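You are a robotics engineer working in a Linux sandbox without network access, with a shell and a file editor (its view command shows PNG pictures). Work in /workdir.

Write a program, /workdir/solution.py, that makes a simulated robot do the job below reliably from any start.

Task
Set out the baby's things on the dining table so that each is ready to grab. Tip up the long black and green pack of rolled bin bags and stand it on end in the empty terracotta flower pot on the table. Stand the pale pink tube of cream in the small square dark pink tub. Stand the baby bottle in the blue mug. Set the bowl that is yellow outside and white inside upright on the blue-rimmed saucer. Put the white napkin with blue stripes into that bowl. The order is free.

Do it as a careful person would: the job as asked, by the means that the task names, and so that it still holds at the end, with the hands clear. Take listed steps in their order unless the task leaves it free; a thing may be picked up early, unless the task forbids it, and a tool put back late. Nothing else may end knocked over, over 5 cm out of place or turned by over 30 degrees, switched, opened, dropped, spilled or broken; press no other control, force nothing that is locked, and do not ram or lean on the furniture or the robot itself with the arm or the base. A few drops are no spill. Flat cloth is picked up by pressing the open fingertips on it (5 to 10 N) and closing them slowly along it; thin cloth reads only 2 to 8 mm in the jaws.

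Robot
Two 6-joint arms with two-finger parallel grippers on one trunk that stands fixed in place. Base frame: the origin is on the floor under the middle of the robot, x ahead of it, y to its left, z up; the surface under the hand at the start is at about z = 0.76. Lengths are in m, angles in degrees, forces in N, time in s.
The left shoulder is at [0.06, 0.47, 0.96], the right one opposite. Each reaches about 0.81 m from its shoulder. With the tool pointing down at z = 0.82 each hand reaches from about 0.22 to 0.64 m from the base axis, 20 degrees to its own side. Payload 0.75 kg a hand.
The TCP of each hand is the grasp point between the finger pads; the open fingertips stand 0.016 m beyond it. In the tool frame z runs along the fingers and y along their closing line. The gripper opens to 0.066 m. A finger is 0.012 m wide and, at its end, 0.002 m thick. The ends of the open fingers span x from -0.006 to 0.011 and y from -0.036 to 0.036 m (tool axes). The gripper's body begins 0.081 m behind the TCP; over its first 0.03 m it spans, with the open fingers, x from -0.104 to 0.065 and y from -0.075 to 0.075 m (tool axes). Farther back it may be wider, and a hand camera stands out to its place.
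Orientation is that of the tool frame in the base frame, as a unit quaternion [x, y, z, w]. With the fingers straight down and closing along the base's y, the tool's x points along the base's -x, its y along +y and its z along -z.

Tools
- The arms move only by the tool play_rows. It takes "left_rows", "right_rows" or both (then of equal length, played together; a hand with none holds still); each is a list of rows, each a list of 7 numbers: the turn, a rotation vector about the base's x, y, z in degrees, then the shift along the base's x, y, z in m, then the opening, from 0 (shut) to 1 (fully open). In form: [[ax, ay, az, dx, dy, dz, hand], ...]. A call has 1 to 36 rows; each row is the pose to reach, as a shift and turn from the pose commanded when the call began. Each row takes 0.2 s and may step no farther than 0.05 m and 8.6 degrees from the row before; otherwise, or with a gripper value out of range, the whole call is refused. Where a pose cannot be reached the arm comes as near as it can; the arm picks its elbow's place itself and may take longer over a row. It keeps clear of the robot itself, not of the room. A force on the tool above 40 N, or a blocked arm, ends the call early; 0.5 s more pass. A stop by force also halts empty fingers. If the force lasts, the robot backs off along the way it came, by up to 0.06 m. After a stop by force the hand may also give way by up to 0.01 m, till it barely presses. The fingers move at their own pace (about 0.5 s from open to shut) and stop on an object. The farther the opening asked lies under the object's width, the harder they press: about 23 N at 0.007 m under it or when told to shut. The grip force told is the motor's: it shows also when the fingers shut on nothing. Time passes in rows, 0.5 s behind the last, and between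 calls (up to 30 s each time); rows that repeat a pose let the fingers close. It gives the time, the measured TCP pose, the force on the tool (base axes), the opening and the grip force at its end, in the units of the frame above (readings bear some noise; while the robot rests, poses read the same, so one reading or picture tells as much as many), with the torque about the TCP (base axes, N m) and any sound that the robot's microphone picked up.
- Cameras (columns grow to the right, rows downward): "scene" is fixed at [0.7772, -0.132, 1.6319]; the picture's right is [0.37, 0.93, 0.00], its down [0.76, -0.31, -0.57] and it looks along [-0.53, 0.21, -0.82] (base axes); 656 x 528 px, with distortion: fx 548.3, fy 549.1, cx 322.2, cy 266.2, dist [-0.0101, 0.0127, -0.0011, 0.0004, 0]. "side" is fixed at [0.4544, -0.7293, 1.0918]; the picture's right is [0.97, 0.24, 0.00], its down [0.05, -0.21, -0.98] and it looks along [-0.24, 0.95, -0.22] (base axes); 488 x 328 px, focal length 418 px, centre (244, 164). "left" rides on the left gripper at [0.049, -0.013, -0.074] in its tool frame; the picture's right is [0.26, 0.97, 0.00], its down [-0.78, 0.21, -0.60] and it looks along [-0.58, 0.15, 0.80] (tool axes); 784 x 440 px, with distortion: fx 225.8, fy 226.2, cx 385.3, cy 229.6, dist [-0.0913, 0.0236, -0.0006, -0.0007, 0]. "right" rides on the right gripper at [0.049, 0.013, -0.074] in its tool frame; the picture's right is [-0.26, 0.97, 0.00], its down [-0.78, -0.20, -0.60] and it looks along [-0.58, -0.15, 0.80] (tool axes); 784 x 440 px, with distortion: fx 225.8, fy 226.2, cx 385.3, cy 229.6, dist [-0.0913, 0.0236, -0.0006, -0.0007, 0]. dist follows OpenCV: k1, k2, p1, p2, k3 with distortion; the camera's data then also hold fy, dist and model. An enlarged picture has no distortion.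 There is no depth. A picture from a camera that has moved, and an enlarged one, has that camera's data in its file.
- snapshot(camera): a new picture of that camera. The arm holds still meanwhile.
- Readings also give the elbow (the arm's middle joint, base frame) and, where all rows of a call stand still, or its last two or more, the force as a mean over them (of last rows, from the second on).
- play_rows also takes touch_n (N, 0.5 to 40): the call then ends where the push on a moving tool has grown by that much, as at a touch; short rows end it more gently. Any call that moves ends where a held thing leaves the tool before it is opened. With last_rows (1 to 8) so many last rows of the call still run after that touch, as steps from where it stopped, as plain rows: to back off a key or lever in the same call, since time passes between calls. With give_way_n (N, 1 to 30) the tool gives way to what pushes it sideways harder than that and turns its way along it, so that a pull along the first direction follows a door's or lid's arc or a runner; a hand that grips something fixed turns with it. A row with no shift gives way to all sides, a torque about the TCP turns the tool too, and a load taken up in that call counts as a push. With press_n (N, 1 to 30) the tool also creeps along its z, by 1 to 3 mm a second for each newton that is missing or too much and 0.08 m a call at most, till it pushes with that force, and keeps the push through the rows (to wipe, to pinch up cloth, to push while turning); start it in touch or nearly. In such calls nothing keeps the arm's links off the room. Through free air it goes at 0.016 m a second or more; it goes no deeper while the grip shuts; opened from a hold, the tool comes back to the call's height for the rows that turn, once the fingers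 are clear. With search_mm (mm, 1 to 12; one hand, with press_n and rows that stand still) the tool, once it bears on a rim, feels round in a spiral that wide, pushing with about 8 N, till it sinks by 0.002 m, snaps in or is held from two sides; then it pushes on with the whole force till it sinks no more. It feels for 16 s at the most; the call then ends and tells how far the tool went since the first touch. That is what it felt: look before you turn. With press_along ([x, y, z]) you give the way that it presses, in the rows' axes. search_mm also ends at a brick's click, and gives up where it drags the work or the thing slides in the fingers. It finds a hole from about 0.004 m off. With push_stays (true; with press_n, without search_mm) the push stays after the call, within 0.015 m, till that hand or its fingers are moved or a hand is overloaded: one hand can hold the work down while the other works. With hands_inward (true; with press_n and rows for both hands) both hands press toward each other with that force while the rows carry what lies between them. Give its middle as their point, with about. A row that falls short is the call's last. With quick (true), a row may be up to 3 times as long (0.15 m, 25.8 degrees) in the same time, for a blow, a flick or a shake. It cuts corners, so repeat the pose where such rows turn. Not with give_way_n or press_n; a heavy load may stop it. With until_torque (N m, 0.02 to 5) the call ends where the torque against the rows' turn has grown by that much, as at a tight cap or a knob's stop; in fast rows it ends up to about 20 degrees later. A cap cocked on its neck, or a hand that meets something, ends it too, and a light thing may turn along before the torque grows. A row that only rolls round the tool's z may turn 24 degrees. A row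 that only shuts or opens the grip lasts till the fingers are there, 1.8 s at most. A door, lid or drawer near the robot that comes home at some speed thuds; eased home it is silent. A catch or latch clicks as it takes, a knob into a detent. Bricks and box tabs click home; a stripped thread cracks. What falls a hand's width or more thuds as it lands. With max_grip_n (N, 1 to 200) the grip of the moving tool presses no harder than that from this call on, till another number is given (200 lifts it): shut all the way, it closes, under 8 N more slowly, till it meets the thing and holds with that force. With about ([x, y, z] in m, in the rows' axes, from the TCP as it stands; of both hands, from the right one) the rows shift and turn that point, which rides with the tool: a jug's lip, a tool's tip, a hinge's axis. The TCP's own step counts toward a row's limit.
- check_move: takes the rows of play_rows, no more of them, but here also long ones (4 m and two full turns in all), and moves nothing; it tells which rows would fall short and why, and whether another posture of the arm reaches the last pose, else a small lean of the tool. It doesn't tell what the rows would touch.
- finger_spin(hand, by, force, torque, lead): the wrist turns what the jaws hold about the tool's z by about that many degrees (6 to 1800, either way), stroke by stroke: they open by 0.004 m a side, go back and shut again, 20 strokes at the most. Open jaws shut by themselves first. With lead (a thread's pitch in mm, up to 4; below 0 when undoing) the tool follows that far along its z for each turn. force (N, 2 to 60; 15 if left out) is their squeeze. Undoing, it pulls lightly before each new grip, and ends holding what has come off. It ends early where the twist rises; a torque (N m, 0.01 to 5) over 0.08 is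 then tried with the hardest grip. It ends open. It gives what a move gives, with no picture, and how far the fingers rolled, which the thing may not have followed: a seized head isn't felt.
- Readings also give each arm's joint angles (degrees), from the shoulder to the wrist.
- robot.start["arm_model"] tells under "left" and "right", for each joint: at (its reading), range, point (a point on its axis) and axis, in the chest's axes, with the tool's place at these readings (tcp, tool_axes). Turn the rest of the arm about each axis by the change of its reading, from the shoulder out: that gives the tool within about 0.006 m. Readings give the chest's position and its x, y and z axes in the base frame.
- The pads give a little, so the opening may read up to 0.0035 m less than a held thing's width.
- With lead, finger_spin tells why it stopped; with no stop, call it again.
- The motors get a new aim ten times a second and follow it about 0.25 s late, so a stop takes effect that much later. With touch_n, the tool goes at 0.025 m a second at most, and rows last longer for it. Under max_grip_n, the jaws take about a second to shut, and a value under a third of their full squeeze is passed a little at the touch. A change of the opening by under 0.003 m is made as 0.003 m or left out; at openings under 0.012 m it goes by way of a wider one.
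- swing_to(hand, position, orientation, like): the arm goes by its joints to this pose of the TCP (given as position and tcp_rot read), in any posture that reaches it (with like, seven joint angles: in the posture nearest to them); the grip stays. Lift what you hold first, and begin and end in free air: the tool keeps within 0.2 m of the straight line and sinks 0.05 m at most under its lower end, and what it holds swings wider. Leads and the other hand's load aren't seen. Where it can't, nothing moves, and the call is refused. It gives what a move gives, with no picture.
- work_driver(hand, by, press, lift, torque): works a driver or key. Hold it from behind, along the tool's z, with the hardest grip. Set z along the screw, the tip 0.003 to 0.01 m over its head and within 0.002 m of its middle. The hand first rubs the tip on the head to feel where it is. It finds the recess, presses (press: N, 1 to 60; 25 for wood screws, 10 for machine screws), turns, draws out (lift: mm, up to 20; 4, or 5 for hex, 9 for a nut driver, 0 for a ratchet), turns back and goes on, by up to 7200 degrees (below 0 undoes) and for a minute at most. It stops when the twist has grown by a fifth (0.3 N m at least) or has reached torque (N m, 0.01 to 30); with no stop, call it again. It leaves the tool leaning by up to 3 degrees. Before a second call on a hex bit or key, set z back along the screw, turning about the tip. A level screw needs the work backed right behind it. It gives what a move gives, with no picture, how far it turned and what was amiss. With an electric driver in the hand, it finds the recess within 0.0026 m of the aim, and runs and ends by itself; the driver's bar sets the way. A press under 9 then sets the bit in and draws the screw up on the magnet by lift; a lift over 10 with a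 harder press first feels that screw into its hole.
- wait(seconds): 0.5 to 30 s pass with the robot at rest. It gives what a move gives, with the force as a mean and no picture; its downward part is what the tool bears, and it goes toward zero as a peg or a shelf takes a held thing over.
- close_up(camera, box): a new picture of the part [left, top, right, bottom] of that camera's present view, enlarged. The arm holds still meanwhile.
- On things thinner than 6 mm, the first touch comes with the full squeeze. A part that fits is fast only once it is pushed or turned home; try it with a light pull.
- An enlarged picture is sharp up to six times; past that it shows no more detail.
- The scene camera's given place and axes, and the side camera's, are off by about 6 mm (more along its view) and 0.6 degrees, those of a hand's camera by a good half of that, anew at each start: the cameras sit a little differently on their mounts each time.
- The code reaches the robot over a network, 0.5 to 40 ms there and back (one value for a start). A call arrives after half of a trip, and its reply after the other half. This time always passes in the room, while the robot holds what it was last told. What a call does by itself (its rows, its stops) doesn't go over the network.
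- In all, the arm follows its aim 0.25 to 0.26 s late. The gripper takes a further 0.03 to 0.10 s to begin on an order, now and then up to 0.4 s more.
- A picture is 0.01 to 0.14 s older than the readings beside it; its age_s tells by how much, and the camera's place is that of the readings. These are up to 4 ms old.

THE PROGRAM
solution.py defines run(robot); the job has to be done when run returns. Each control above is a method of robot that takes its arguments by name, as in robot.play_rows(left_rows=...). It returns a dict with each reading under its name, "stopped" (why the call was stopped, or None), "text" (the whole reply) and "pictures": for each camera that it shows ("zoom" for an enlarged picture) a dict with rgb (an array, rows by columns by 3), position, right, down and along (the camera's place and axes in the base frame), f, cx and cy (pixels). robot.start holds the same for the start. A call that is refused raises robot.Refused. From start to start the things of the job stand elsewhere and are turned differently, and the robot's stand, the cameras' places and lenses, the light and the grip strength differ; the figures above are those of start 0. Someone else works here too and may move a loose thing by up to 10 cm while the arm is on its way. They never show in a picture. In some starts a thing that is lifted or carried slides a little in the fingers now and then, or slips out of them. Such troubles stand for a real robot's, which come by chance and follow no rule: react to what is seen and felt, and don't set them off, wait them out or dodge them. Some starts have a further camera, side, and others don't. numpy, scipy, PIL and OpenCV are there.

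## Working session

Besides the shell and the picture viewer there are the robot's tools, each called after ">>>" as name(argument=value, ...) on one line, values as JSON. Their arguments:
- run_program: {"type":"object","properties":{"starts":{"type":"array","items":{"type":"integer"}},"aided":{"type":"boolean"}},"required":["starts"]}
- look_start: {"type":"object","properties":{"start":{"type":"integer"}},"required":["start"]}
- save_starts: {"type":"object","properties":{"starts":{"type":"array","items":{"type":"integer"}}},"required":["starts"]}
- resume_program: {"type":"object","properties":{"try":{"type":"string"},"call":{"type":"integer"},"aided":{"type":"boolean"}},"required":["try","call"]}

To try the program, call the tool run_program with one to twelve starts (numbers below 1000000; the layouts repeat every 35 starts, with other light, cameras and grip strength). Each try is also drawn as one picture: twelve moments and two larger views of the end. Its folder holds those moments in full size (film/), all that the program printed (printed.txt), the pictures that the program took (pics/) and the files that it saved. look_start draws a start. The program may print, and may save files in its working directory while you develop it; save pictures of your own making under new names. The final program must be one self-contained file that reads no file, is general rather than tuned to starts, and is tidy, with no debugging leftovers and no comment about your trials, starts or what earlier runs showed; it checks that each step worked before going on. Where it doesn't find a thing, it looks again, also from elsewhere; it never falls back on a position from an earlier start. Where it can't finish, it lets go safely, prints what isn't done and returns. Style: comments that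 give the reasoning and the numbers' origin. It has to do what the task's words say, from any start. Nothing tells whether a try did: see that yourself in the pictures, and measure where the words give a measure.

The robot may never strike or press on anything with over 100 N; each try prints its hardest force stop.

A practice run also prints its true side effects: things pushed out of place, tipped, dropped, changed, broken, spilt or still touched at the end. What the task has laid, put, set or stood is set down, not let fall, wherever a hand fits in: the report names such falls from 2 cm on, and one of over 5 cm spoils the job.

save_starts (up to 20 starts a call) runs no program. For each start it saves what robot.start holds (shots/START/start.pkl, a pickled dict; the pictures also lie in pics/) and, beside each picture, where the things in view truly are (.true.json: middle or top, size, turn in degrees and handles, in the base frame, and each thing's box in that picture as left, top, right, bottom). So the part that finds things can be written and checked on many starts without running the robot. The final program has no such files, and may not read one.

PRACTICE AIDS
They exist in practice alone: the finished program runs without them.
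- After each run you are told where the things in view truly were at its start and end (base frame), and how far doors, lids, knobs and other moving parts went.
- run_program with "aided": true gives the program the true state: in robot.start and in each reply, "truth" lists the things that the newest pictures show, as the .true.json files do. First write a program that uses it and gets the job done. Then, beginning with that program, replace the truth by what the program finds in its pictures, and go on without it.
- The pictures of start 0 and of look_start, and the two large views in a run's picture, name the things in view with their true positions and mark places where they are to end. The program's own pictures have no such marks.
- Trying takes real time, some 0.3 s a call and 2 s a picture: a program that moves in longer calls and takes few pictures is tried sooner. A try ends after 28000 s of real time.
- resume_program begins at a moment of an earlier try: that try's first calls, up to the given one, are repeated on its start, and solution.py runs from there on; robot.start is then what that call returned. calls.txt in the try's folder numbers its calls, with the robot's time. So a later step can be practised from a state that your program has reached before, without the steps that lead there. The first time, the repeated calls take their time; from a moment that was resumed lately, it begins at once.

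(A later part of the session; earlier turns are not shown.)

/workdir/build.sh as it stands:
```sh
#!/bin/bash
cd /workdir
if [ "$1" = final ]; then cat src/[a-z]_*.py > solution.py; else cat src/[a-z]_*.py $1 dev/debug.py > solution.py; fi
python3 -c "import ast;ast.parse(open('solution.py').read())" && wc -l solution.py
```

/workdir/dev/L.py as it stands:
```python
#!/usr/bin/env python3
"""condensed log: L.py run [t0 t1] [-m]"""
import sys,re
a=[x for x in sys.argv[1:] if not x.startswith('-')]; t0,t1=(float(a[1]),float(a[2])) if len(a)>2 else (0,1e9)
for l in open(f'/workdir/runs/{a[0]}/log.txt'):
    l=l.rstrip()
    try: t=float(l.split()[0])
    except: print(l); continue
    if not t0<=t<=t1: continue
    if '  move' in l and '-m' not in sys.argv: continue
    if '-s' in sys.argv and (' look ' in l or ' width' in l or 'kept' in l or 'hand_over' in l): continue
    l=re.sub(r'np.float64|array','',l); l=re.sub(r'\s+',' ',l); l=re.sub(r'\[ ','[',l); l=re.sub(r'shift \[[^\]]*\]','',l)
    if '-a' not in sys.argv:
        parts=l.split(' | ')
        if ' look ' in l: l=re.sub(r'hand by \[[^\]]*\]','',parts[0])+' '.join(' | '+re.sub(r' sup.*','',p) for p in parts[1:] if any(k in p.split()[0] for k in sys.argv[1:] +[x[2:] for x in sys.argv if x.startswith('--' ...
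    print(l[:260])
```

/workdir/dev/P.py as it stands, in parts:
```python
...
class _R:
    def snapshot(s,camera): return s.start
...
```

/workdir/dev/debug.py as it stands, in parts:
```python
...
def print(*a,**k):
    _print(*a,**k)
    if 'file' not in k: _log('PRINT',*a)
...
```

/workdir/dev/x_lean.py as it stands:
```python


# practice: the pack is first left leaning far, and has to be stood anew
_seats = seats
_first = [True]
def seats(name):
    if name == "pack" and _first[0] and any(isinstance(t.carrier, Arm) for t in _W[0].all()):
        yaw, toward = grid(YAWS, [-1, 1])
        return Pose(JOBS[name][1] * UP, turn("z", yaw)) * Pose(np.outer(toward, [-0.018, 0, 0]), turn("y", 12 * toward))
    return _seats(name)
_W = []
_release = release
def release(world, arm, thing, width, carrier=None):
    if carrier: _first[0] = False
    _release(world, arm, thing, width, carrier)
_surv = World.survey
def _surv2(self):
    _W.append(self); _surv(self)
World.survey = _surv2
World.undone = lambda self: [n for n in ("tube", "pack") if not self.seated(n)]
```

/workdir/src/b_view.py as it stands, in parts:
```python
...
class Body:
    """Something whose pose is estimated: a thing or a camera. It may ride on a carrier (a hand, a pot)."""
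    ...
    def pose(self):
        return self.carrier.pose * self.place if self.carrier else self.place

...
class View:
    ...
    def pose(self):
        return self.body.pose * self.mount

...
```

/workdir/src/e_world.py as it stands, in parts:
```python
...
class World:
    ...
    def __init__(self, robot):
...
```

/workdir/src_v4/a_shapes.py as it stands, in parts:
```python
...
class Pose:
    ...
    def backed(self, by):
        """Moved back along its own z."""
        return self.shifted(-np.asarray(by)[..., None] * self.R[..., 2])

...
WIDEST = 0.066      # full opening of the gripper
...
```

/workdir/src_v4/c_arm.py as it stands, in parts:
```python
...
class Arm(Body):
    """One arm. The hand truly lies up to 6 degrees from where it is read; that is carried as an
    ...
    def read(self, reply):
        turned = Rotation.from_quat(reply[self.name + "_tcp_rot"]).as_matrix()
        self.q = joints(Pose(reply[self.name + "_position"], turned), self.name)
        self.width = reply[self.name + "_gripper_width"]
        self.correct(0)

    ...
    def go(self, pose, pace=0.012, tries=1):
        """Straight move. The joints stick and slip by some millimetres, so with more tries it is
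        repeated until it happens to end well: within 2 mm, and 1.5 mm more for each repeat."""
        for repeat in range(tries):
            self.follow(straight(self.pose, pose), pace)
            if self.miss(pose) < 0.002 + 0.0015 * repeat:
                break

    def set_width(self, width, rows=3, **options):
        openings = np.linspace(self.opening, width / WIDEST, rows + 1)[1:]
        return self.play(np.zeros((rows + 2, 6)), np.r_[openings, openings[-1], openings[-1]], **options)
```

>>> run_program(starts=[57,59,44,58,48,55], aided=true)

```text
start 57: the program ran to its end; ended at 134 s after 101 calls; force stops 0; side effects: none; picture: runs/026_start57/film.png
truly, at the start (base frame, m): roll of bin bags middle [0.279, 0.11, 0.786], turned -90.0 degrees; flower pot top [0.453, 0.127, 0.767], turned 180.0 degrees; hand cream tube middle [0.33, -0.091, 0.815], turned 160.0 degrees; pink caddy top [0.368, -0.01, 0.764], turned -178.0 degrees; baby bottle middle [0.312, -0.16, 0.842], turned 156.0 degrees; tea mug top [0.457, -0.169, 0.765], turned 150.0 degrees; breakfast bowl middle [0.604, 0.065, 0.793], turned -6.0 degrees; saucer middle [0.32, 0.3, 0.769], turned -90.0 degrees; napkin middle [0.481, 0.371, 0.762], its own corners [[0.397, 0.42, 0.76], [0.397, 0.42, 0.761], [0.396, 0.419, 0.761], [0.397, 0.42, 0.761]], 28% lying open; tea mug middle [0.445, -0.162, 0.805], turned 150.0 degrees; sponge caddy middle [0.368, -0.01, 0.792], turned -178.0 degrees; flower pot middle [0.453, 0.127, 0.814], turned 180.0 degrees; tissue middle [0.425, 0.495, 0.837], its own corners [[0.336, 0.538, 0.828], [0.346, 0.431, 0.837], [0.514, 0.453, 0.828], [0.504, 0.558, 0.836]], 84% lying open; tissue box middle [0.425, 0.495, 0.794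], turned -90.0 degrees; charm magnet middle [0.39, 0.644, 1.023], turned 0.0 degrees; charm magnet middle [0.325, 0.644, 1.042], turned 0.0 degrees
truly, at the end (base frame, m): roll of bin bags middle [0.436, 0.123, 0.854], turned 17.0 degrees; flower pot top [0.452, 0.128, 0.767], turned -178.0 degrees; hand cream tube middle [0.368, -0.009, 0.819], turned -67.0 degrees; baby bottle middle [0.312, -0.16, 0.842], turned 156.0 degrees; tea mug top [0.457, -0.169, 0.765], turned 150.0 degrees; breakfast bowl middle [0.604, 0.065, 0.793], turned -6.0 degrees; saucer middle [0.32, 0.3, 0.769], turned -90.0 degrees; napkin middle [0.481, 0.371, 0.762], its own corners [[0.397, 0.42, 0.76], [0.397, 0.42, 0.761], [0.396, 0.419, 0.761], [0.397, 0.42, 0.761]], 28% lying open; charm magnet middle [0.27, 0.644, 1.023], turned 0.0 degrees; charm magnet middle [0.325, 0.644, 1.042], turned 0.0 degrees; tissue middle [0.425, 0.495, 0.837], its own corners [[0.336, 0.538, 0.828], [0.346, 0.431, 0.837], [0.514, 0.453, 0.828], [0.504, 0.558, 0.836]], 84% lying open; charm magnet middle [0.39, 0.644, 1.023], turned 0.0 degrees; tea towel middle [0.288, 0.706, 1.124], its own corners [[0.189, 0.643, 1.121], [0.196, 0.643, 1.123], [0.194, 0.645, 1.123], [0.193, 0.656, 1.126]], 27% lying open; tissue box middle [0.425, 0.495, 0.794], turned -90.0 degrees; tea mug middle [0.445, -0.162, 0.805], turned 150.0 degrees; flower pot middle [0.452, 0.128, 0.814], turned -178.0 degrees
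All five things are set out.

start 59: the program ran to its end; ended at 136 s after 94 calls; force stops 0; side effects: none; picture: runs/026_start59/film.png
truly, at the start (base frame, m): roll of bin bags middle [0.279, 0.11, 0.786], turned -90.0 degrees; flower pot top [0.385, 0.125, 0.767], turned -3.0 degrees; hand cream tube middle [0.306, -0.038, 0.815], turned 150.0 degrees; pink caddy top [0.402, -0.018, 0.764], turned 63.0 degrees; baby bottle middle [0.282, -0.135, 0.842], turned 19.0 degrees; tea mug top [0.484, -0.164, 0.765], turned 82.0 degrees; breakfast bowl middle [0.596, 0.062, 0.793], turned -116.0 degrees; saucer middle [0.32, 0.3, 0.769], turned -90.0 degrees; napkin middle [0.481, 0.371, 0.762], its own corners [[0.397, 0.42, 0.76], [0.397, 0.42, 0.761], [0.396, 0.419, 0.761], [0.397, 0.42, 0.761]], 28% lying open; flower pot middle [0.385, 0.125, 0.814], turned -3.0 degrees; sponge caddy middle [0.402, -0.018, 0.792], turned 63.0 degrees; tea mug middle [0.486, -0.15, 0.805], turned 82.0 degrees; tissue middle [0.425, 0.495, 0.837], its own corners [[0.336, 0.538, 0.828], [0.346, 0.431, 0.837], [0.514, 0.453, 0.828], [0.504, 0.558, 0.836]], 84% lying open; tissue box middle [0.425, 0.495, 0.794], turned -90.0 degrees; pompom toy middle [0.634, 0.391, 0.79]; charm magnet middle [0.325, 0.644, 1.042], turned 0.0 degrees
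truly, at the end (base frame, m): roll of bin bags middle [0.394, 0.104, 0.861], turned -73.0 degrees; hand cream tube middle [0.404, -0.02, 0.819], turned 163.0 degrees; pink caddy top [0.402, -0.018, 0.764], turned 63.0 degrees; baby bottle middle [0.282, -0.135, 0.842], turned 19.0 degrees; tea mug top [0.484, -0.164, 0.765], turned 82.0 degrees; breakfast bowl middle [0.596, 0.062, 0.793], turned -116.0 degrees; saucer middle [0.32, 0.3, 0.769], turned -90.0 degrees; napkin middle [0.481, 0.371, 0.762], its own corners [[0.397, 0.42, 0.76], [0.397, 0.42, 0.761], [0.396, 0.419, 0.761], [0.397, 0.42, 0.761]], 28% lying open; charm magnet middle [0.27, 0.644, 1.023], turned 0.0 degrees; charm magnet middle [0.325, 0.644, 1.042], turned 0.0 degrees; tissue middle [0.425, 0.495, 0.837], its own corners [[0.336, 0.538, 0.828], [0.346, 0.431, 0.837], [0.514, 0.453, 0.828], [0.504, 0.558, 0.836]], 84% lying open; flower pot middle [0.386, 0.125, 0.814], turned -4.0 degrees; charm magnet middle [0.39, 0.644, 1.023], turned 0.0 degrees; tea towel middle [0.288, 0.706, 1.124], its own corners [[0.189, 0.643, 1.121], [0.196, 0.643, 1.123], [0.194, 0.645, 1.123], [0.193, 0.656, 1.126]], 27% lying open; tissue box middle [0.425, 0.495, 0.794], turned -90.0 degrees; charm magnet middle [0.47, 0.644, 1.017], turned 0.0 degrees
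All five things are set out.

start 44: the program ran to its end; ended at 131 s after 99 calls; force stops 0; side effects: none; picture: runs/026_start44/film.png
truly, at the start (base frame, m): roll of bin bags middle [0.279, 0.16, 0.786], turned -90.0 degrees; flower pot top [0.502, 0.204, 0.767], turned -67.0 degrees; hand cream tube middle [0.343, 0.108, 0.815], turned -178.0 degrees; pink caddy top [0.405, 0.007, 0.764], turned -70.0 degrees; baby bottle middle [0.329, -0.112, 0.842], turned 115.0 degrees; tea mug top [0.419, -0.149, 0.765], turned 91.0 degrees; breakfast bowl middle [0.553, -0.066, 0.793], turned -6.0 degrees; saucer middle [0.314, 0.356, 0.769], turned -90.0 degrees; napkin middle [0.481, 0.421, 0.762], its own corners [[0.397, 0.47, 0.76], [0.397, 0.47, 0.761], [0.396, 0.469, 0.761], [0.397, 0.47, 0.761]], 28% lying open; tea mug middle [0.419, -0.135, 0.805], turned 91.0 degrees; sponge caddy middle [0.405, 0.007, 0.792], turned -70.0 degrees; flower pot middle [0.502, 0.204, 0.814], turned -67.0 degrees
truly, at the end (base frame, m): roll of bin bags middle [0.518, 0.188, 0.861], turned -48.0 degrees; flower pot top [0.503, 0.204, 0.767], turned -69.0 degrees; hand cream tube middle [0.409, 0.007, 0.819], turned 163.0 degrees; pink caddy top [0.405, 0.007, 0.764], turned -70.0 degrees; baby bottle middle [0.329, -0.112, 0.842], turned 115.0 degrees; tea mug top [0.419, -0.149, 0.765], turned 91.0 degrees; breakfast bowl middle [0.553, -0.066, 0.793], turned -6.0 degrees; saucer middle [0.314, 0.356, 0.769], turned -90.0 degrees; napkin middle [0.481, 0.421, 0.762], its own corners [[0.397, 0.47, 0.76], [0.397, 0.47, 0.761], [0.396, 0.469, 0.761], [0.397, 0.47, 0.761]], 28% lying open; charm magnet middle [0.27, 0.694, 1.023], turned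 0.0 degrees; charm magnet middle [0.325, 0.694, 1.042], turned 0.0 degrees; tea mug middle [0.419, -0.135, 0.805], turned 91.0 degrees; tissue middle [0.425, 0.545, 0.837], its own corners [[0.336, 0.588, 0.828], [0.346, 0.481, 0.837], [0.515, 0.503, 0.828], [0.505, 0.608, 0.836]], 84% lying open; flower pot middle [0.503, 0.204, 0.814], turned -69.0 degrees; tissue box middle [0.425, 0.545, 0.794], turned -90.0 degrees; charm magnet middle [0.39, 0.694, 1.023], turned 0.0 degrees
All five things are set out.

start 58: the program ran to its end; ended at 154 s after 109 calls; force stops 0; side effects: none; picture: runs/026_start58/film.png
truly, at the start (base frame, m): roll of bin bags middle [0.296, 0.076, 0.786], turned 81.0 degrees; flower pot top [0.41, 0.104, 0.767], turned -92.0 degrees; hand cream tube middle [0.309, -0.064, 0.815], turned 164.0 degrees; pink caddy top [0.429, -0.056, 0.764], turned 70.0 degrees; baby bottle middle [0.283, -0.158, 0.842], turned 99.0 degrees; tea mug top [0.382, -0.182, 0.765], turned -29.0 degrees; breakfast bowl middle [0.593, 0.14, 0.793], turned -110.0 degrees; saucer middle [0.306, 0.285, 0.769], turned -83.0 degrees; napkin middle [0.481, 0.371, 0.762], its own corners [[0.397, 0.42, 0.76], [0.397, 0.42, 0.761], [0.396, 0.419, 0.761], [0.397, 0.42, 0.761]], 28% lying open; flower pot middle [0.41, 0.104, 0.814], turned -92.0 degrees; tea mug middle [0.395, -0.189, 0.805], turned -29.0 degrees; sponge caddy middle [0.429, -0.056, 0.792], turned 70.0 degrees; tissue middle [0.425, 0.495, 0.837], its own corners [[0.336, 0.538, 0.828], [0.346, 0.431, 0.837], [0.514, 0.453, 0.828], [0.505, 0.558, 0.836]], 84% lying open; tissue box middle [0.425, 0.495, 0.794], turned -90.0 degrees; charm magnet middle [0.325, 0.644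, 1.042], turned 0.0 degrees; charm magnet middle [0.39, 0.644, 1.023], turned 0.0 degrees
truly, at the end (base frame, m): roll of bin bags middle [0.419, 0.083, 0.861], turned 111.0 degrees; hand cream tube middle [0.432, -0.053, 0.819], turned -180.0 degrees; baby bottle middle [0.283, -0.158, 0.842], turned 99.0 degrees; tea mug top [0.382, -0.182, 0.765], turned -29.0 degrees; breakfast bowl middle [0.593, 0.14, 0.793], turned -110.0 degrees; saucer middle [0.306, 0.285, 0.769], turned -83.0 degrees; napkin middle [0.481, 0.371, 0.762], its own corners [[0.397, 0.42, 0.76], [0.397, 0.42, 0.761], [0.396, 0.419, 0.761], [0.397, 0.42, 0.761]], 28% lying open; charm magnet middle [0.27, 0.644, 1.023], turned 0.0 degrees; charm magnet middle [0.325, 0.644, 1.042], turned 0.0 degrees; tea mug middle [0.395, -0.189, 0.805], turned -29.0 degrees; tissue middle [0.425, 0.495, 0.837], its own corners [[0.336, 0.538, 0.828], [0.346, 0.431, 0.837], [0.514, 0.453, 0.828], [0.505, 0.558, 0.836]], 84% lying open; charm magnet middle [0.39, 0.644, 1.023], turned 0.0 degrees; tea towel middle [0.288, 0.706, 1.124], its own corners [[0.189, 0.643, 1.121], [0.196, 0.643, 1.123], [0.194, 0.645, 1.123], [0.193, 0.656, 1.126]], 27% lying open; flower pot middle [0.41, 0.104, 0.814], turned -92.0 degrees; tissue box middle [0.425, 0.495, 0.794], turned -90.0 degrees; charm magnet middle [0.47, 0.644, 1.017], turned 0.0 degrees
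All five things are set out.

start 48: the program ran to its end; ended at 213 s after 134 calls; force stops 0; side effects: none; picture: runs/026_start48/film.png
truly, at the start (base frame, m): roll of bin bags middle [0.294, 0.086, 0.786], turned 85.0 degrees; flower pot top [0.42, 0.11, 0.767], turned -90.0 degrees; hand cream tube middle [0.31, -0.091, 0.815], turned -114.0 degrees; baby bottle middle [0.323, -0.178, 0.842], turned -40.0 degrees; tea mug top [0.457, -0.166, 0.765], turned 139.0 degrees; breakfast bowl middle [0.596, 0.063, 0.793], turned 173.0 degrees; saucer middle [0.32, 0.3, 0.769], turned -90.0 degrees; napkin middle [0.481, 0.371, 0.762], its own corners [[0.397, 0.42, 0.76], [0.397, 0.42, 0.761], [0.396, 0.419, 0.761], [0.397, 0.42, 0.761]], 28% lying open; tea mug middle [0.446, -0.157, 0.805], turned 139.0 degrees; sponge caddy middle [0.461, -0.02, 0.792], turned 99.0 degrees; flower pot middle [0.42, 0.11, 0.814], turned -90.0 degrees; tissue middle [0.425, 0.495, 0.837], its own corners [[0.336, 0.538, 0.828], [0.346, 0.431, 0.837], [0.514, 0.453, 0.828], [0.504, 0.558, 0.836]], 84% lying open; charm magnet middle [0.325, 0.644, 1.042], turned 0.0 degrees; charm magnet middle [0.27, 0.644, 1.023], turned 0.0 degrees; tissue box middle [0.425, 0.495, 0.794], turned -90.0 degrees; charm magnet middle [0.39, 0.644, 1.023], turned 0.0 degrees
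truly, at the end (base frame, m): roll of bin bags middle [0.399, 0.1, 0.86], turned 27.0 degrees; hand cream tube middle [0.461, -0.019, 0.819], turned -49.0 degrees; baby bottle middle [0.323, -0.178, 0.842], turned -40.0 degrees; tea mug top [0.457, -0.166, 0.765], turned 139.0 degrees; breakfast bowl middle [0.596, 0.063, 0.793], turned 173.0 degrees; saucer middle [0.32, 0.3, 0.769], turned -90.0 degrees; napkin middle [0.481, 0.371, 0.762], its own corners [[0.397, 0.42, 0.76], [0.397, 0.42, 0.761], [0.396, 0.419, 0.761], [0.397, 0.42, 0.761]], 28% lying open; charm magnet middle [0.27, 0.644, 1.023], turned 0.0 degrees; charm magnet middle [0.325, 0.644, 1.042], turned 0.0 degrees; tissue middle [0.425, 0.495, 0.837], its own corners [[0.336, 0.538, 0.828], [0.346, 0.431, 0.837], [0.514, 0.453, 0.828], [0.504, 0.558, 0.836]], 84% lying open; charm magnet middle [0.39, 0.644, 1.023], turned 0.0 degrees; tissue box middle [0.425, 0.495, 0.794], turned -90.0 degrees; flower pot middle [0.42, 0.11, 0.814], turned -90.0 degrees; tea mug middle [0.446, -0.157, 0.805], turned 139.0 degrees; charm magnet middle [0.47, 0.644, 1.017], turned 0.0 degrees
All five things are set out.

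start 55: the program ran to its end; ended at 136 s after 98 calls; force stops 0; side effects: none; picture: runs/026_start55/film.png
truly, at the start (base frame, m): roll of bin bags middle [0.251, 0.124, 0.786], turned -91.0 degrees; flower pot top [0.427, 0.22, 0.767], turned -174.0 degrees; hand cream tube middle [0.253, -0.049, 0.815], turned 67.0 degrees; pink caddy top [0.359, 0.031, 0.764], turned -12.0 degrees; baby bottle middle [0.303, -0.154, 0.842], turned -118.0 degrees; tea mug top [0.449, -0.097, 0.765], turned 8.0 degrees; breakfast bowl middle [0.548, 0.061, 0.793], turned 14.0 degrees; saucer middle [0.26, 0.34, 0.769], turned -102.0 degrees; napkin middle [0.431, 0.421, 0.762], its own corners [[0.347, 0.47, 0.76], [0.347, 0.47, 0.761], [0.346, 0.469, 0.761], [0.347, 0.47, 0.761]], 28% lying open; tea mug middle [0.463, -0.095, 0.805], turned 8.0 degrees; sponge caddy middle [0.359, 0.031, 0.792], turned -12.0 degrees; flower pot middle [0.427, 0.22, 0.814], turned -174.0 degrees; tissue middle [0.375, 0.545, 0.837], its own corners [[0.286, 0.588, 0.828], [0.296, 0.481, 0.837], [0.464, 0.503, 0.828], [0.454, 0.608, 0.836]], 84% lying open; tissue box middle [0.375, 0.545, 0.794], turned -90.0 degrees; pompom toy middle [0.584, 0.441, 0.79]
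truly, at the end (base frame, m): roll of bin bags middle [0.443, 0.235, 0.861], turned -136.0 degrees; hand cream tube middle [0.358, 0.032, 0.819], turned 90.0 degrees; baby bottle middle [0.303, -0.154, 0.842], turned -118.0 degrees; tea mug top [0.449, -0.097, 0.765], turned 8.0 degrees; breakfast bowl middle [0.548, 0.061, 0.793], turned 14.0 degrees; saucer middle [0.26, 0.34, 0.769], turned -102.0 degrees; napkin middle [0.431, 0.421, 0.762], its own corners [[0.347, 0.47, 0.76], [0.347, 0.47, 0.761], [0.346, 0.469, 0.761], [0.347, 0.47, 0.761]], 28% lying open; flower pot middle [0.427, 0.22, 0.814], turned -175.0 degrees; charm magnet middle [0.22, 0.694, 1.023], turned 0.0 degrees; tissue middle [0.375, 0.545, 0.837], its own corners [[0.286, 0.588, 0.828], [0.296, 0.481, 0.837], [0.464, 0.503, 0.828], [0.454, 0.608, 0.836]], 84% lying open; charm magnet middle [0.275, 0.694, 1.042], turned 0.0 degrees; tissue box middle [0.375, 0.545, 0.794], turned -90.0 degrees; charm magnet middle [0.34, 0.694, 1.023], turned 0.0 degrees; tea towel middle [0.238, 0.756, 1.124], its own corners [[0.139, 0.693, 1.121], [0.146, 0.693, 1.123], [0.144, 0.695, 1.123], [0.143, 0.706, 1.126]], 27% lying open; sponge caddy middle [0.359, 0.031, 0.792], turned -12.0 degrees; tea mug middle [0.463, -0.095, 0.805], turned 8.0 degrees
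All five things are set out.
```

```bash
cd /workdir; for s in 57 59 44 58 48 55; do echo == $s; t=$(grep "PLAN pack" runs/026_start$s/log.txt | tail -1 | awk '{print $1}'); python3 dev/L.py 026_start$s $t 999 -m --pack -u | grep -v "sup.*xxx" | sed 's/sup tube [0-9./]*//' | cut -c1-170 | tail -15 | grep -v "to \[170"; done
```

```text
== 57
110.5 #80 look 13 left  [0.5 -0.1 1. ]  | pack* err [0.2 -0.8 -1.7] tilt 9/99 z 0.977  sup pack 0.74/103
113.0 #81 move left to [431.1 112.3 998.8] tilt 55 len 28 top 1027 err [-0.6 -0.2 -0.2] [-1.7 2.2 4.6] w 46.5
114.2 #82 move left to [431.1 112.3 998.8] tilt 55 len 5 top 1003 err [-0.3 -0.3 0.2] [0.3 0.6 4.2] w 46.5
114.2 #85 look 14 left  [0. -0.2 -0.4]  | pack* err [0. -0.9 -2.2] tilt 9/99 z 0.953  sup pack 0.71/94
118.0 #86 move left to [431.4 112.3 916.7] tilt 55 len 86 top 1003 err [-0.2 -0. 0.1] [0.2 3.3 -0.3] w 46.5
119.4 #87 move left to [431.4 112.3 909.7] tilt 55 len 7 top 916 err [-0. -0.2 -0.3] [1.1 -0.3 2.4] w 46.5
120.5 #88 move left to [431.4 112.3 909.7] tilt 55 len 3 top 912 err [-0.1 -0.6 0.4] [0.8 -0.9 2.7] w 46.5
122.2 #89 width 66 -> 65.7 force 0.5 hand moved [-0.7 -0.6 -0.1]
124.4 #90 move left to [383.9 97.8 946.4] tilt 55 len 60 top 946 err [1.6 0.8 -0.4] [-1.9 1. -9.9] w 65.4
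124.4 #93 look 15 left  [-0.5 -0.8 0.1]  | pack* err [-5.6 -4.4 -2.3] tilt 17/113 z 0.854  sup pack 0.71/88
133.3 #98 look 16 left  [-0. -1.5 5.6]  | pack* err [-4.1 -3. -2.6] tilt 18/113 z 0.854  sup pack 0.71/77
133.3 #101 look 17 right  [0. -1.7 1.3]  | pack* err [-3.9 -2.3 -1.4] tilt 17/113 z 0.854  sup pack 0.71/56
133.3 #101 PRINT All five things are set out.
133.3 #101 END real 280 s {'play_rows': (44, 195), 'snapshotleft': (11, 9), 'snapshotright': (10, 9), 'snapshotscene': (18, 16), 'snapshotside': (18, 8)}
== 59
111.7 #78 seek pack 0.48 0.4s kept
111.7 #78 look 13 left  [0.1 -0.2 -0.2]  | pack* err [-1.8 -1.2 -1.2] tilt 8/83 z 0.952  sup pack 0.54/90
116.1 #79 move left to [392.6 85.6 914.6] tilt 20 len 86 top 1001 err [0.1 0.1 0.6] [-0.5 2.2 0.5] w 47.1
117.5 #80 move left to [392.6 85.6 907.6] tilt 20 len 8 top 915 err [-0.5 -0.3 -0.3] [-0.5 -1.5 3.8] w 47.1
118.8 #81 move left to [392.6 85.6 907.6] tilt 20 len 4 top 911 err [-0.3 -0.4 0. ] [0.1 -1.2 3.5] w 47.1
120.5 #82 width 66 -> 66.0 force 0.1 hand moved [-0.2 2.2 -5.6]
122.7 #83 move left to [390.1 107.2 961.8] tilt 20 len 60 top 962 err [0.1 0.3 0. ] [1. -3.7 -4.9] w 66.0
122.7 #86 look 14 left  [0.5 0.1 0.2]  | pack* err [-1. -0.1 -2.5] tilt 11/80 z 0.861  sup pack 0.63/99
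132.4 #91 seek pack 0.45 2.6s kept
132.4 #91 look 15 left  [-0.6 0.2 3.6]  | pack* err [0. -1.1 -0.4] tilt 12/80 z 0.861  sup pack 0.50/88
132.4 #94 seek pack 0.46 2.6s kept
132.4 #94 look 16 right  [-1.2 -2. 1. ]  | pack* err [0.2 -2.1 -2.2] tilt 9/80 z 0.861  sup pack 0.52/77
132.4 #94 PRINT All five things are set out.
132.4 #94 END real 278 s {'play_rows': (40, 189), 'snapshotleft': (17, 14), 'snapshotright': (3, 3), 'snapshotscene': (17, 18), 'snapshotside': (17, 8)}
== 44
106.6 #76 move left to [528. 173.8 1023.9] tilt 38 len 14 top 1038 err [0.4 0.2 -0.1] [0.6 0.1 -1.5] w 46.6
106.6 #79 look 13 left  [0.2 -0.5 -0.2]  | pack* err [-0.5 0.3 -1.5] tilt 10/81 z 0.974  sup pack 0.81/118
109.1 #80 move left to [527.7 175. 996.7] tilt 38 len 26 top 1022 err [-0.1 0. 0.4] [0.1 0.3 0.4] w 46.6
109.1 #83 look 14 left  [-0.2 0.4 0. ]  | pack* err [-1.7 2.2 -0.9] tilt 11/81 z 0.949  sup pack 0.76/103
113.1 #84 move left to [527.5 174.4 914.3] tilt 40 len 83 top 997 err [-0.1 -0.1 -0.3] [-2.9 -0.3 1.5] w 46.6
114.6 #85 move left to [527.5 174.4 907.3] tilt 40 len 9 top 916 err [-0.4 0.1 -0. ] [0.7 -1. 2.3] w 46.6
115.7 #86 move left to [527.5 174.4 907.3] tilt 40 len 3 top 910 err [-0.6 -0.5 0.6] [2.6 -0.7 1.8] w 46.3
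117.4 #87 width 66 -> 66.0 force 0.0 hand moved [-3.2 1.1 -4.1]
119.6 #88 move left to [507. 208. 950.9] tilt 40 len 60 top 951 err [0.3 0.9 -0.6] [1. -1.2 -2.2] w 66.0
119.6 #91 look 15 left  [0.2 0.6 0.1]  | pack* err [2.2 -4.1 -0.3] tilt 10/78 z 0.861  sup pack 0.81/111
129.7 #96 look 16 left  [0.6 -1.8 0. ]  | pack* err [0.5 -1.3 -0.5] tilt 13/78 z 0.861  sup pack 0.88/92
129.7 #99 look 17 right  [-1.5 -2.7 0.3]  | pack* err [0. -0.5 -1.9] tilt 12/78 z 0.861  sup pack 0.89/82
129.7 #99 PRINT All five things are set out.
129.7 #99 END real 262 s {'play_rows': (42, 184), 'snapshotleft': (18, 14), 'snapshotright': (3, 3), 'snapshotscene': (18, 16), 'snapshotside': (18, 8)}
== 58
129.7 #86 move left to [417.4 71.6 1025.3] tilt 28 len 10 top 1035 err [0.4 0. -0.5] [-0.4 -1. 0.2] w 47.4
129.7 #89 look 15 left  [-0.1 0.2 0. ]  | pack* err [-0.3 -0.6 -2.1] tilt 9/81 z 0.976  sup pack 0.75/85
132.3 #90 move left to [417.7 71.9 998.4] tilt 28 len 27 top 1025 err [-0.2 -0.1 0. ] [0. 1.4 -1.3] w 47.4
132.3 #93 look 16 left  [0.2 0.4 -0.1]  | pack* err [-0. -1.2 -1.7] tilt 8/81 z 0.947  sup pack 0.69/92
136.2 #94 move left to [417.8 71.9 916.4] tilt 27 len 81 top 997 err [0.1 0.2 0. ] [-1.4 1.6 1.2] w 47.4
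137.7 #95 move left to [417.8 71.9 909.4] tilt 27 len 9 top 918 err [-0. -0. 0.1] [-0.6 0.2 1.9] w 47.4
138.8 #96 move left to [417.8 71.9 909.4] tilt 27 len 2 top 911 err [-0.5 -0.3 0.1] [-0.5 -1.2 1.9] w 47.4
141.2 #97 width 66 -> 66.0 force 0.1 hand moved [0. 0. -0.]
143.3 #98 move left to [406.3 95.8 964.7] tilt 27 len 60 top 965 err [0.5 0.7 -0.5] [0.8 -0.1 -8.4] w 66.0
143.3 #101 look 17 left  [0.8 -0.3 0.2]  | pack* err [-3.1 3.4 0.1] tilt 14/80 z 0.861  sup pack 0.81/79
152.9 #106 look 18 left  [-0.3 -0.6 3.3]  | pack* err [-1.7 2.1 0. ] tilt 14/80 z 0.861  sup pack 0.81/84
152.9 #109 look 19 right  [-1.6 -0.1 -0.6]  | pack* err [-1. 1.1 -0. ] tilt 13/80 z 0.861  sup pack 0.70/68
152.9 #109 PRINT All five things are set out.
152.9 #109 END real 314 s {'play_rows': (46, 215), 'snapshotleft': (12, 9), 'snapshotright': (11, 8), 'snapshotscene': (20, 18), 'snapshotside': (20, 8)}
== 48
186.7 #113 look 20 right  [0.2 -0.1 -0.1]  | pack* err [0.6 -0.7 -0.3] tilt 9/99 z 0.974  sup pack 0.67/133
189.1 #114 move right to [392.1 99.6 997.5] tilt 47 len 27 top 1024 err [-0.8 0.3 0.1] [-1.5 -0.1 -9.5] w 46.4
190.4 #115 move right to [392.1 99.6 997.5] tilt 47 len 10 top 997 err [-0.3 0.2 0. ] [0.6 0.9 -1.9] w 46.4
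190.4 #118 look 21 right  [-0.4 0. -0.1]  | pack* err [-0.1 -0.9 -0.3] tilt 8/99 z 0.945  sup pack 0.65/115
194.0 #119 move right to [392.2 99.5 915.7] tilt 47 len 80 top 995 err [1.6 -0.8 0.2] [-1.4 -3.4 13.8] w 46.4
196.2 #120 move right to [392.2 99.5 908.7] tilt 47 len 21 top 929 err [-0.1 -0.4 -0.3] [1. -1.7 2. ] w 46.4
197.2 #121 move right to [392.2 99.5 908.7] tilt 47 len 3 top 911 err [-0.2 -0.1 0.5] [0.4 1.2 1.9] w 46.4
199.6 #122 width 66 -> 65.5 force 0.1 hand moved [0.7 -0.2 0.6]
201.7 #123 move right to [358.4 73.2 951.5] tilt 48 len 60 top 952 err [-0.7 1.1 -0.6] [-1.2 0. -12.5] w 65.5
201.7 #126 look 22 right  [-0.7 -0.1 -0.8]  | pack* err [-4. -2.1 -0.7] tilt 6/100 z 0.860  sup pack 0.71/115
212.0 #131 look 23 left  [0.3 2. -1.5]  | pack* err [-2.2 -1.4 -0.3] tilt 6/100 z 0.860  sup pack 0.67/95
212.0 #134 look 24 right  [0.9 0.7 -1.1]  | pack* err [-1.5 -1.4 0.2] tilt 7/100 z 0.860  sup pack 0.74/74
212.0 #134 PRINT All five things are set out.
212.0 #134 END real 430 s {'play_rows': (56, 280), 'snapshotleft': (17, 14), 'snapshotright': (11, 10), 'snapshotscene': (25, 24), 'snapshotside': (25, 11)}
== 55
113.1 #76 move left to [454.5 249.7 1029.9] tilt 40 len 412 top 1037 err [-0. 0.8 -0.2] [-1. 1.3 -3.6] w 45.4
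113.1 #79 look 14 left  [-1.9 -2.6 -0.1]  | pack* err [-1.4 -2.3 -2.1] tilt 7/83 z 0.979  sup pack 0.70/94
115.6 #80 move left to [456.2 251.1 995.7] tilt 38 len 31 top 1026 err [0.2 -0.6 -0.1] [0.2 -0.8 1.4] w 45.4
115.6 #83 look 15 left  [0.1 0.1 0.2]  | pack* err [-1.4 -1.9 -1.7] tilt 7/81 z 0.950  sup pack 0.70/78
119.6 #84 move left to [456.1 250.7 913.4] tilt 38 len 84 top 997 err [-0.1 0.2 0.1] [-2.2 1.1 -0. ] w 45.4
121.0 #85 move left to [456.1 250.7 906.4] tilt 38 len 7 top 913 err [-0.1 0.3 -0.3] [-0.7 0.1 1.7] w 45.4
123.5 #86 width 66 -> 65.5 force 0.2 hand moved [-0. -0.3 -0.2]
125.8 #87 move left to [442.7 216.4 955.6] tilt 37 len 60 top 956 err [-0.2 -1. 0.4] [3.5 0.5 2.1] w 65.5
125.8 #90 look 16 left  [0.5 0.5 -0.4]  | pack* err [-1.8 -2.9 -0.8] tilt 13/80 z 0.861  sup pack 0.78/109
133.0 #95 seek bottle 0.54 2.2s kept
133.0 #95 look 17 left  [0.5 1.2 -0.6]  | pack* err [-1. -2.4 -0.1] tilt 13/80 z 0.861  sup pack 0.67/96
133.0 #98 look 18 right  [-1.6 -2.5 -0.8]  | pack* err [-1.1 -2.6 -1.9] tilt 12/80 z 0.861  sup pack 0.73/71
133.0 #98 PRINT All five things are set out.
133.0 #98 END real 283 s {'play_rows': (38, 186), 'snapshotleft': (19, 15), 'snapshotright': (3, 3), 'snapshotscene': (19, 20), 'snapshotside': (19, 8)}
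```

```bash
cd /workdir && sed -n 84,92p runs/026_start57/calls.txt | cut -c1-160; cat > dev/x_rel.py <<'E'


def run(robot):
    arm = Arm.__new__(Arm); Body.__init__(arm, None, "left")
    arm.robot, arm.offset, arm.lead, arm.opening, arm.travelled = robot, np.zeros(6), np.zeros(6), 0.0, np.zeros(6)
    arm.read(robot.start)
    def see(tag):
        r = robot.snapshot(camera="side")
        z = robot.close_up(camera="side", box=[170, 40, 370, 240])
        cv2.imwrite("z_%s.png" % tag, z["pictures"]["zoom"]["rgb"][..., ::-1])
        print(tag, arm.pose.p.round(4).tolist(), round(arm.width, 4), [(t["centre"], t.get("tilt"), t["yaw"]) for t in r["truth"] if t["name"] in ("roll of bin bags", "flower pot")])
    see("0")
    arm.set_width(WIDEST); see("1")
    robot.wait(seconds=2); see("2")
    start = arm.pose
    for k in (1, 2, 3):
        arm.go(start.backed(0.02 * k)); see(str(2 + k))
E
./build.sh dev/x_rel.py
```

```text
84 114.3 s snapshot
85 114.3 s snapshot
86 118.0 s play_rows
87 119.4 s play_rows
88 120.5 s play_rows
89 122.2 s play_rows
90 124.4 s play_rows
91 124.4 s snapshot
92 124.4 s snapshot
1741 solution.py
```

>>> resume_program(try="026_start57", call=88, aided=true)

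```text
start 57: the program ran to its end; ended at 121 s after 2 calls; force stops 0; side effects: bin bag roll is still touched; picture: runs/027_start57/film.png
truly, at the start (base frame, m): roll of bin bags middle [0.279, 0.11, 0.786], turned -90.0 degrees; flower pot top [0.453, 0.127, 0.767], turned 180.0 degrees; hand cream tube middle [0.33, -0.091, 0.815], turned 160.0 degrees; pink caddy top [0.368, -0.01, 0.764], turned -178.0 degrees; baby bottle middle [0.312, -0.16, 0.842], turned 156.0 degrees; tea mug top [0.457, -0.169, 0.765], turned 150.0 degrees; breakfast bowl middle [0.604, 0.065, 0.793], turned -6.0 degrees; saucer middle [0.32, 0.3, 0.769], turned -90.0 degrees; napkin middle [0.481, 0.371, 0.762], its own corners [[0.397, 0.42, 0.76], [0.397, 0.42, 0.761], [0.396, 0.419, 0.761], [0.397, 0.42, 0.761]], 28% lying open; tea mug middle [0.445, -0.162, 0.805], turned 150.0 degrees; sponge caddy middle [0.368, -0.01, 0.792], turned -178.0 degrees; flower pot middle [0.453, 0.127, 0.814], turned 180.0 degrees; tissue middle [0.425, 0.495, 0.837], its own corners [[0.336, 0.538, 0.828], [0.346, 0.431, 0.837], [0.514, 0.453, 0.828], [0.504, 0.558, 0.836]], 84% lying open; tissue box middle [0.425, 0.495, 0.794], turned -90.0 degrees; charm magnet middle [0.39, 0.644, 1.023], turned 0.0 degrees; charm magnet middle [0.325, 0.644, 1.042], turned 0.0 degrees
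truly, at the end (base frame, m): roll of bin bags middle [0.433, 0.114, 0.861], turned 29.0 degrees; flower pot top [0.453, 0.127, 0.767], turned -180.0 degrees; hand cream tube middle [0.368, -0.009, 0.819], turned -67.0 degrees; pink caddy top [0.368, -0.01, 0.764], turned -178.0 degrees; baby bottle middle [0.312, -0.16, 0.842], turned 156.0 degrees; tea mug top [0.457, -0.169, 0.765], turned 150.0 degrees; breakfast bowl middle [0.604, 0.065, 0.793], turned -6.0 degrees; saucer middle [0.32, 0.3, 0.769], turned -90.0 degrees; napkin middle [0.481, 0.371, 0.762], its own corners [[0.397, 0.42, 0.76], [0.397, 0.42, 0.761], [0.396, 0.419, 0.761], [0.397, 0.42, 0.761]], 28% lying open; flower pot middle [0.453, 0.127, 0.814], turned -180.0 degrees; sponge caddy middle [0.368, -0.01, 0.792], turned -178.0 degrees; tea mug middle [0.445, -0.162, 0.805], turned 150.0 degrees; pompom toy middle [0.634, 0.391, 0.79]; tissue middle [0.425, 0.495, 0.837], its own corners [[0.336, 0.538, 0.828], [0.346, 0.431, 0.837], [0.514, 0.453, 0.828], [0.504, 0.558, 0.836]], 84% lying open; tissue box middle [0.425, 0.495, 0.794], turned -90.0 degrees
Traceback (most recent call last):
  File "solution.py", line 1736, in run
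    try: _run(_Spy(robot))
         ~~~~^^^^^^^^^^^^^
  File "solution.py", line 1624, in run
    see("0")
    ~~~^^^^^
  File "solution.py", line 1623, in see
    print(tag, arm.pose.p.round(4).tolist(), round(arm.width, 4), [(t["centre"], t.get("tilt"), t["yaw"]) for t in r["truth"] if t["name"] in ("roll of bin bags", "flower pot")])
                                                                    ~^^^^^^^^^^
KeyError: 'centre'
```

```bash
cd /workdir && sed -i 's/for t in r\["truth"\] if t\["name"\] in/for t in r["truth"] if "centre" in t and t["name"] in/' dev/x_rel.py && ./build.sh dev/x_rel.py
```

```text
1741 solution.py
```

>>> resume_program(try="026_start57", call=88, aided=true)

```text
start 57: the program ran to its end; ended at 129 s after 17 calls; force stops 0; side effects: none; picture: runs/028_start57/film.png
truly, at the start (base frame, m): roll of bin bags middle [0.279, 0.11, 0.786], turned -90.0 degrees; flower pot top [0.453, 0.127, 0.767], turned 180.0 degrees; hand cream tube middle [0.33, -0.091, 0.815], turned 160.0 degrees; pink caddy top [0.368, -0.01, 0.764], turned -178.0 degrees; baby bottle middle [0.312, -0.16, 0.842], turned 156.0 degrees; tea mug top [0.457, -0.169, 0.765], turned 150.0 degrees; breakfast bowl middle [0.604, 0.065, 0.793], turned -6.0 degrees; saucer middle [0.32, 0.3, 0.769], turned -90.0 degrees; napkin middle [0.481, 0.371, 0.762], its own corners [[0.397, 0.42, 0.76], [0.397, 0.42, 0.761], [0.396, 0.419, 0.761], [0.397, 0.42, 0.761]], 28% lying open; tea mug middle [0.445, -0.162, 0.805], turned 150.0 degrees; sponge caddy middle [0.368, -0.01, 0.792], turned -178.0 degrees; flower pot middle [0.453, 0.127, 0.814], turned 180.0 degrees; tissue middle [0.425, 0.495, 0.837], its own corners [[0.336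, 0.538, 0.828], [0.346, 0.431, 0.837], [0.514, 0.453, 0.828], [0.504, 0.558, 0.836]], 84% lying open; tissue box middle [0.425, 0.495, 0.794], turned -90.0 degrees; charm magnet middle [0.39, 0.644, 1.023], turned 0.0 degrees; charm magnet middle [0.325, 0.644, 1.042], turned 0.0 degrees
truly, at the end (base frame, m): roll of bin bags middle [0.431, 0.121, 0.859], turned 15.0 degrees; flower pot top [0.452, 0.128, 0.767], turned -178.0 degrees; hand cream tube middle [0.368, -0.009, 0.819], turned -67.0 degrees; pink caddy top [0.368, -0.01, 0.764], turned -178.0 degrees; baby bottle middle [0.312, -0.16, 0.842], turned 156.0 degrees; tea mug top [0.457, -0.169, 0.765], turned 150.0 degrees; breakfast bowl middle [0.604, 0.065, 0.793], turned -6.0 degrees; saucer middle [0.32, 0.3, 0.769], turned -90.0 degrees; napkin middle [0.481, 0.371, 0.762], its own corners [[0.397, 0.42, 0.76], [0.397, 0.42, 0.761], [0.396, 0.419, 0.761], [0.397, 0.42, 0.761]], 28% lying open; flower pot middle [0.452, 0.128, 0.814], turned -178.0 degrees; sponge caddy middle [0.368, -0.01, 0.792], turned -178.0 degrees; tea mug middle [0.445, -0.162, 0.805], turned 150.0 degrees; tissue middle [0.425, 0.495, 0.837], its own corners [[0.336, 0.538, 0.828], [0.346, 0.431, 0.837], [0.514, 0.453, 0.828], [0.504, 0.558, 0.836]], 84% lying open; pompom toy middle [0.634, 0.391, 0.79]; tissue box middle [0.425, 0.495, 0.794], turned -90.0 degrees
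0 [0.4384, 0.1071, 0.9198] 0.0465 [([0.433, 0.114, 0.861], 101, 29.0), ([0.453, 0.127, 0.814], 0, -180.0)]
1 [0.4379, 0.1059, 0.9195] 0.0657 [([0.431, 0.12, 0.86], 101, 14.0), ([0.453, 0.127, 0.814], 0, -180.0)]
2 [0.4379, 0.1059, 0.9195] 0.0657 [([0.431, 0.12, 0.86], 101, 15.0), ([0.453, 0.127, 0.814], 0, -180.0)]
3 [0.4204, 0.1021, 0.9176] 0.0657 [([0.431, 0.119, 0.859], 103, 18.0), ([0.452, 0.127, 0.814], 0, -179.0)]
4 [0.4035, 0.0975, 0.9375] 0.0654 [([0.431, 0.121, 0.859], 104, 15.0), ([0.452, 0.128, 0.814], 0, -178.0)]
5 [0.3878, 0.0912, 0.951] 0.0654 [([0.431, 0.121, 0.859], 104, 15.0), ([0.452, 0.128, 0.814], 0, -178.0)]
```

```bash
cd /workdir && sed -i 's/    if carrier: _first\[0\] = False/    if carrier and thing.name == "pack": _first[0] = False/; s/\[-0.018, 0, 0\]), turn("y", 12 \* toward)/[-0.02, 0, 0]), turn("y", 18 * toward)/' dev/x_lean.py && ./build.sh dev/x_lean.py
```

```text
1744 solution.py
```

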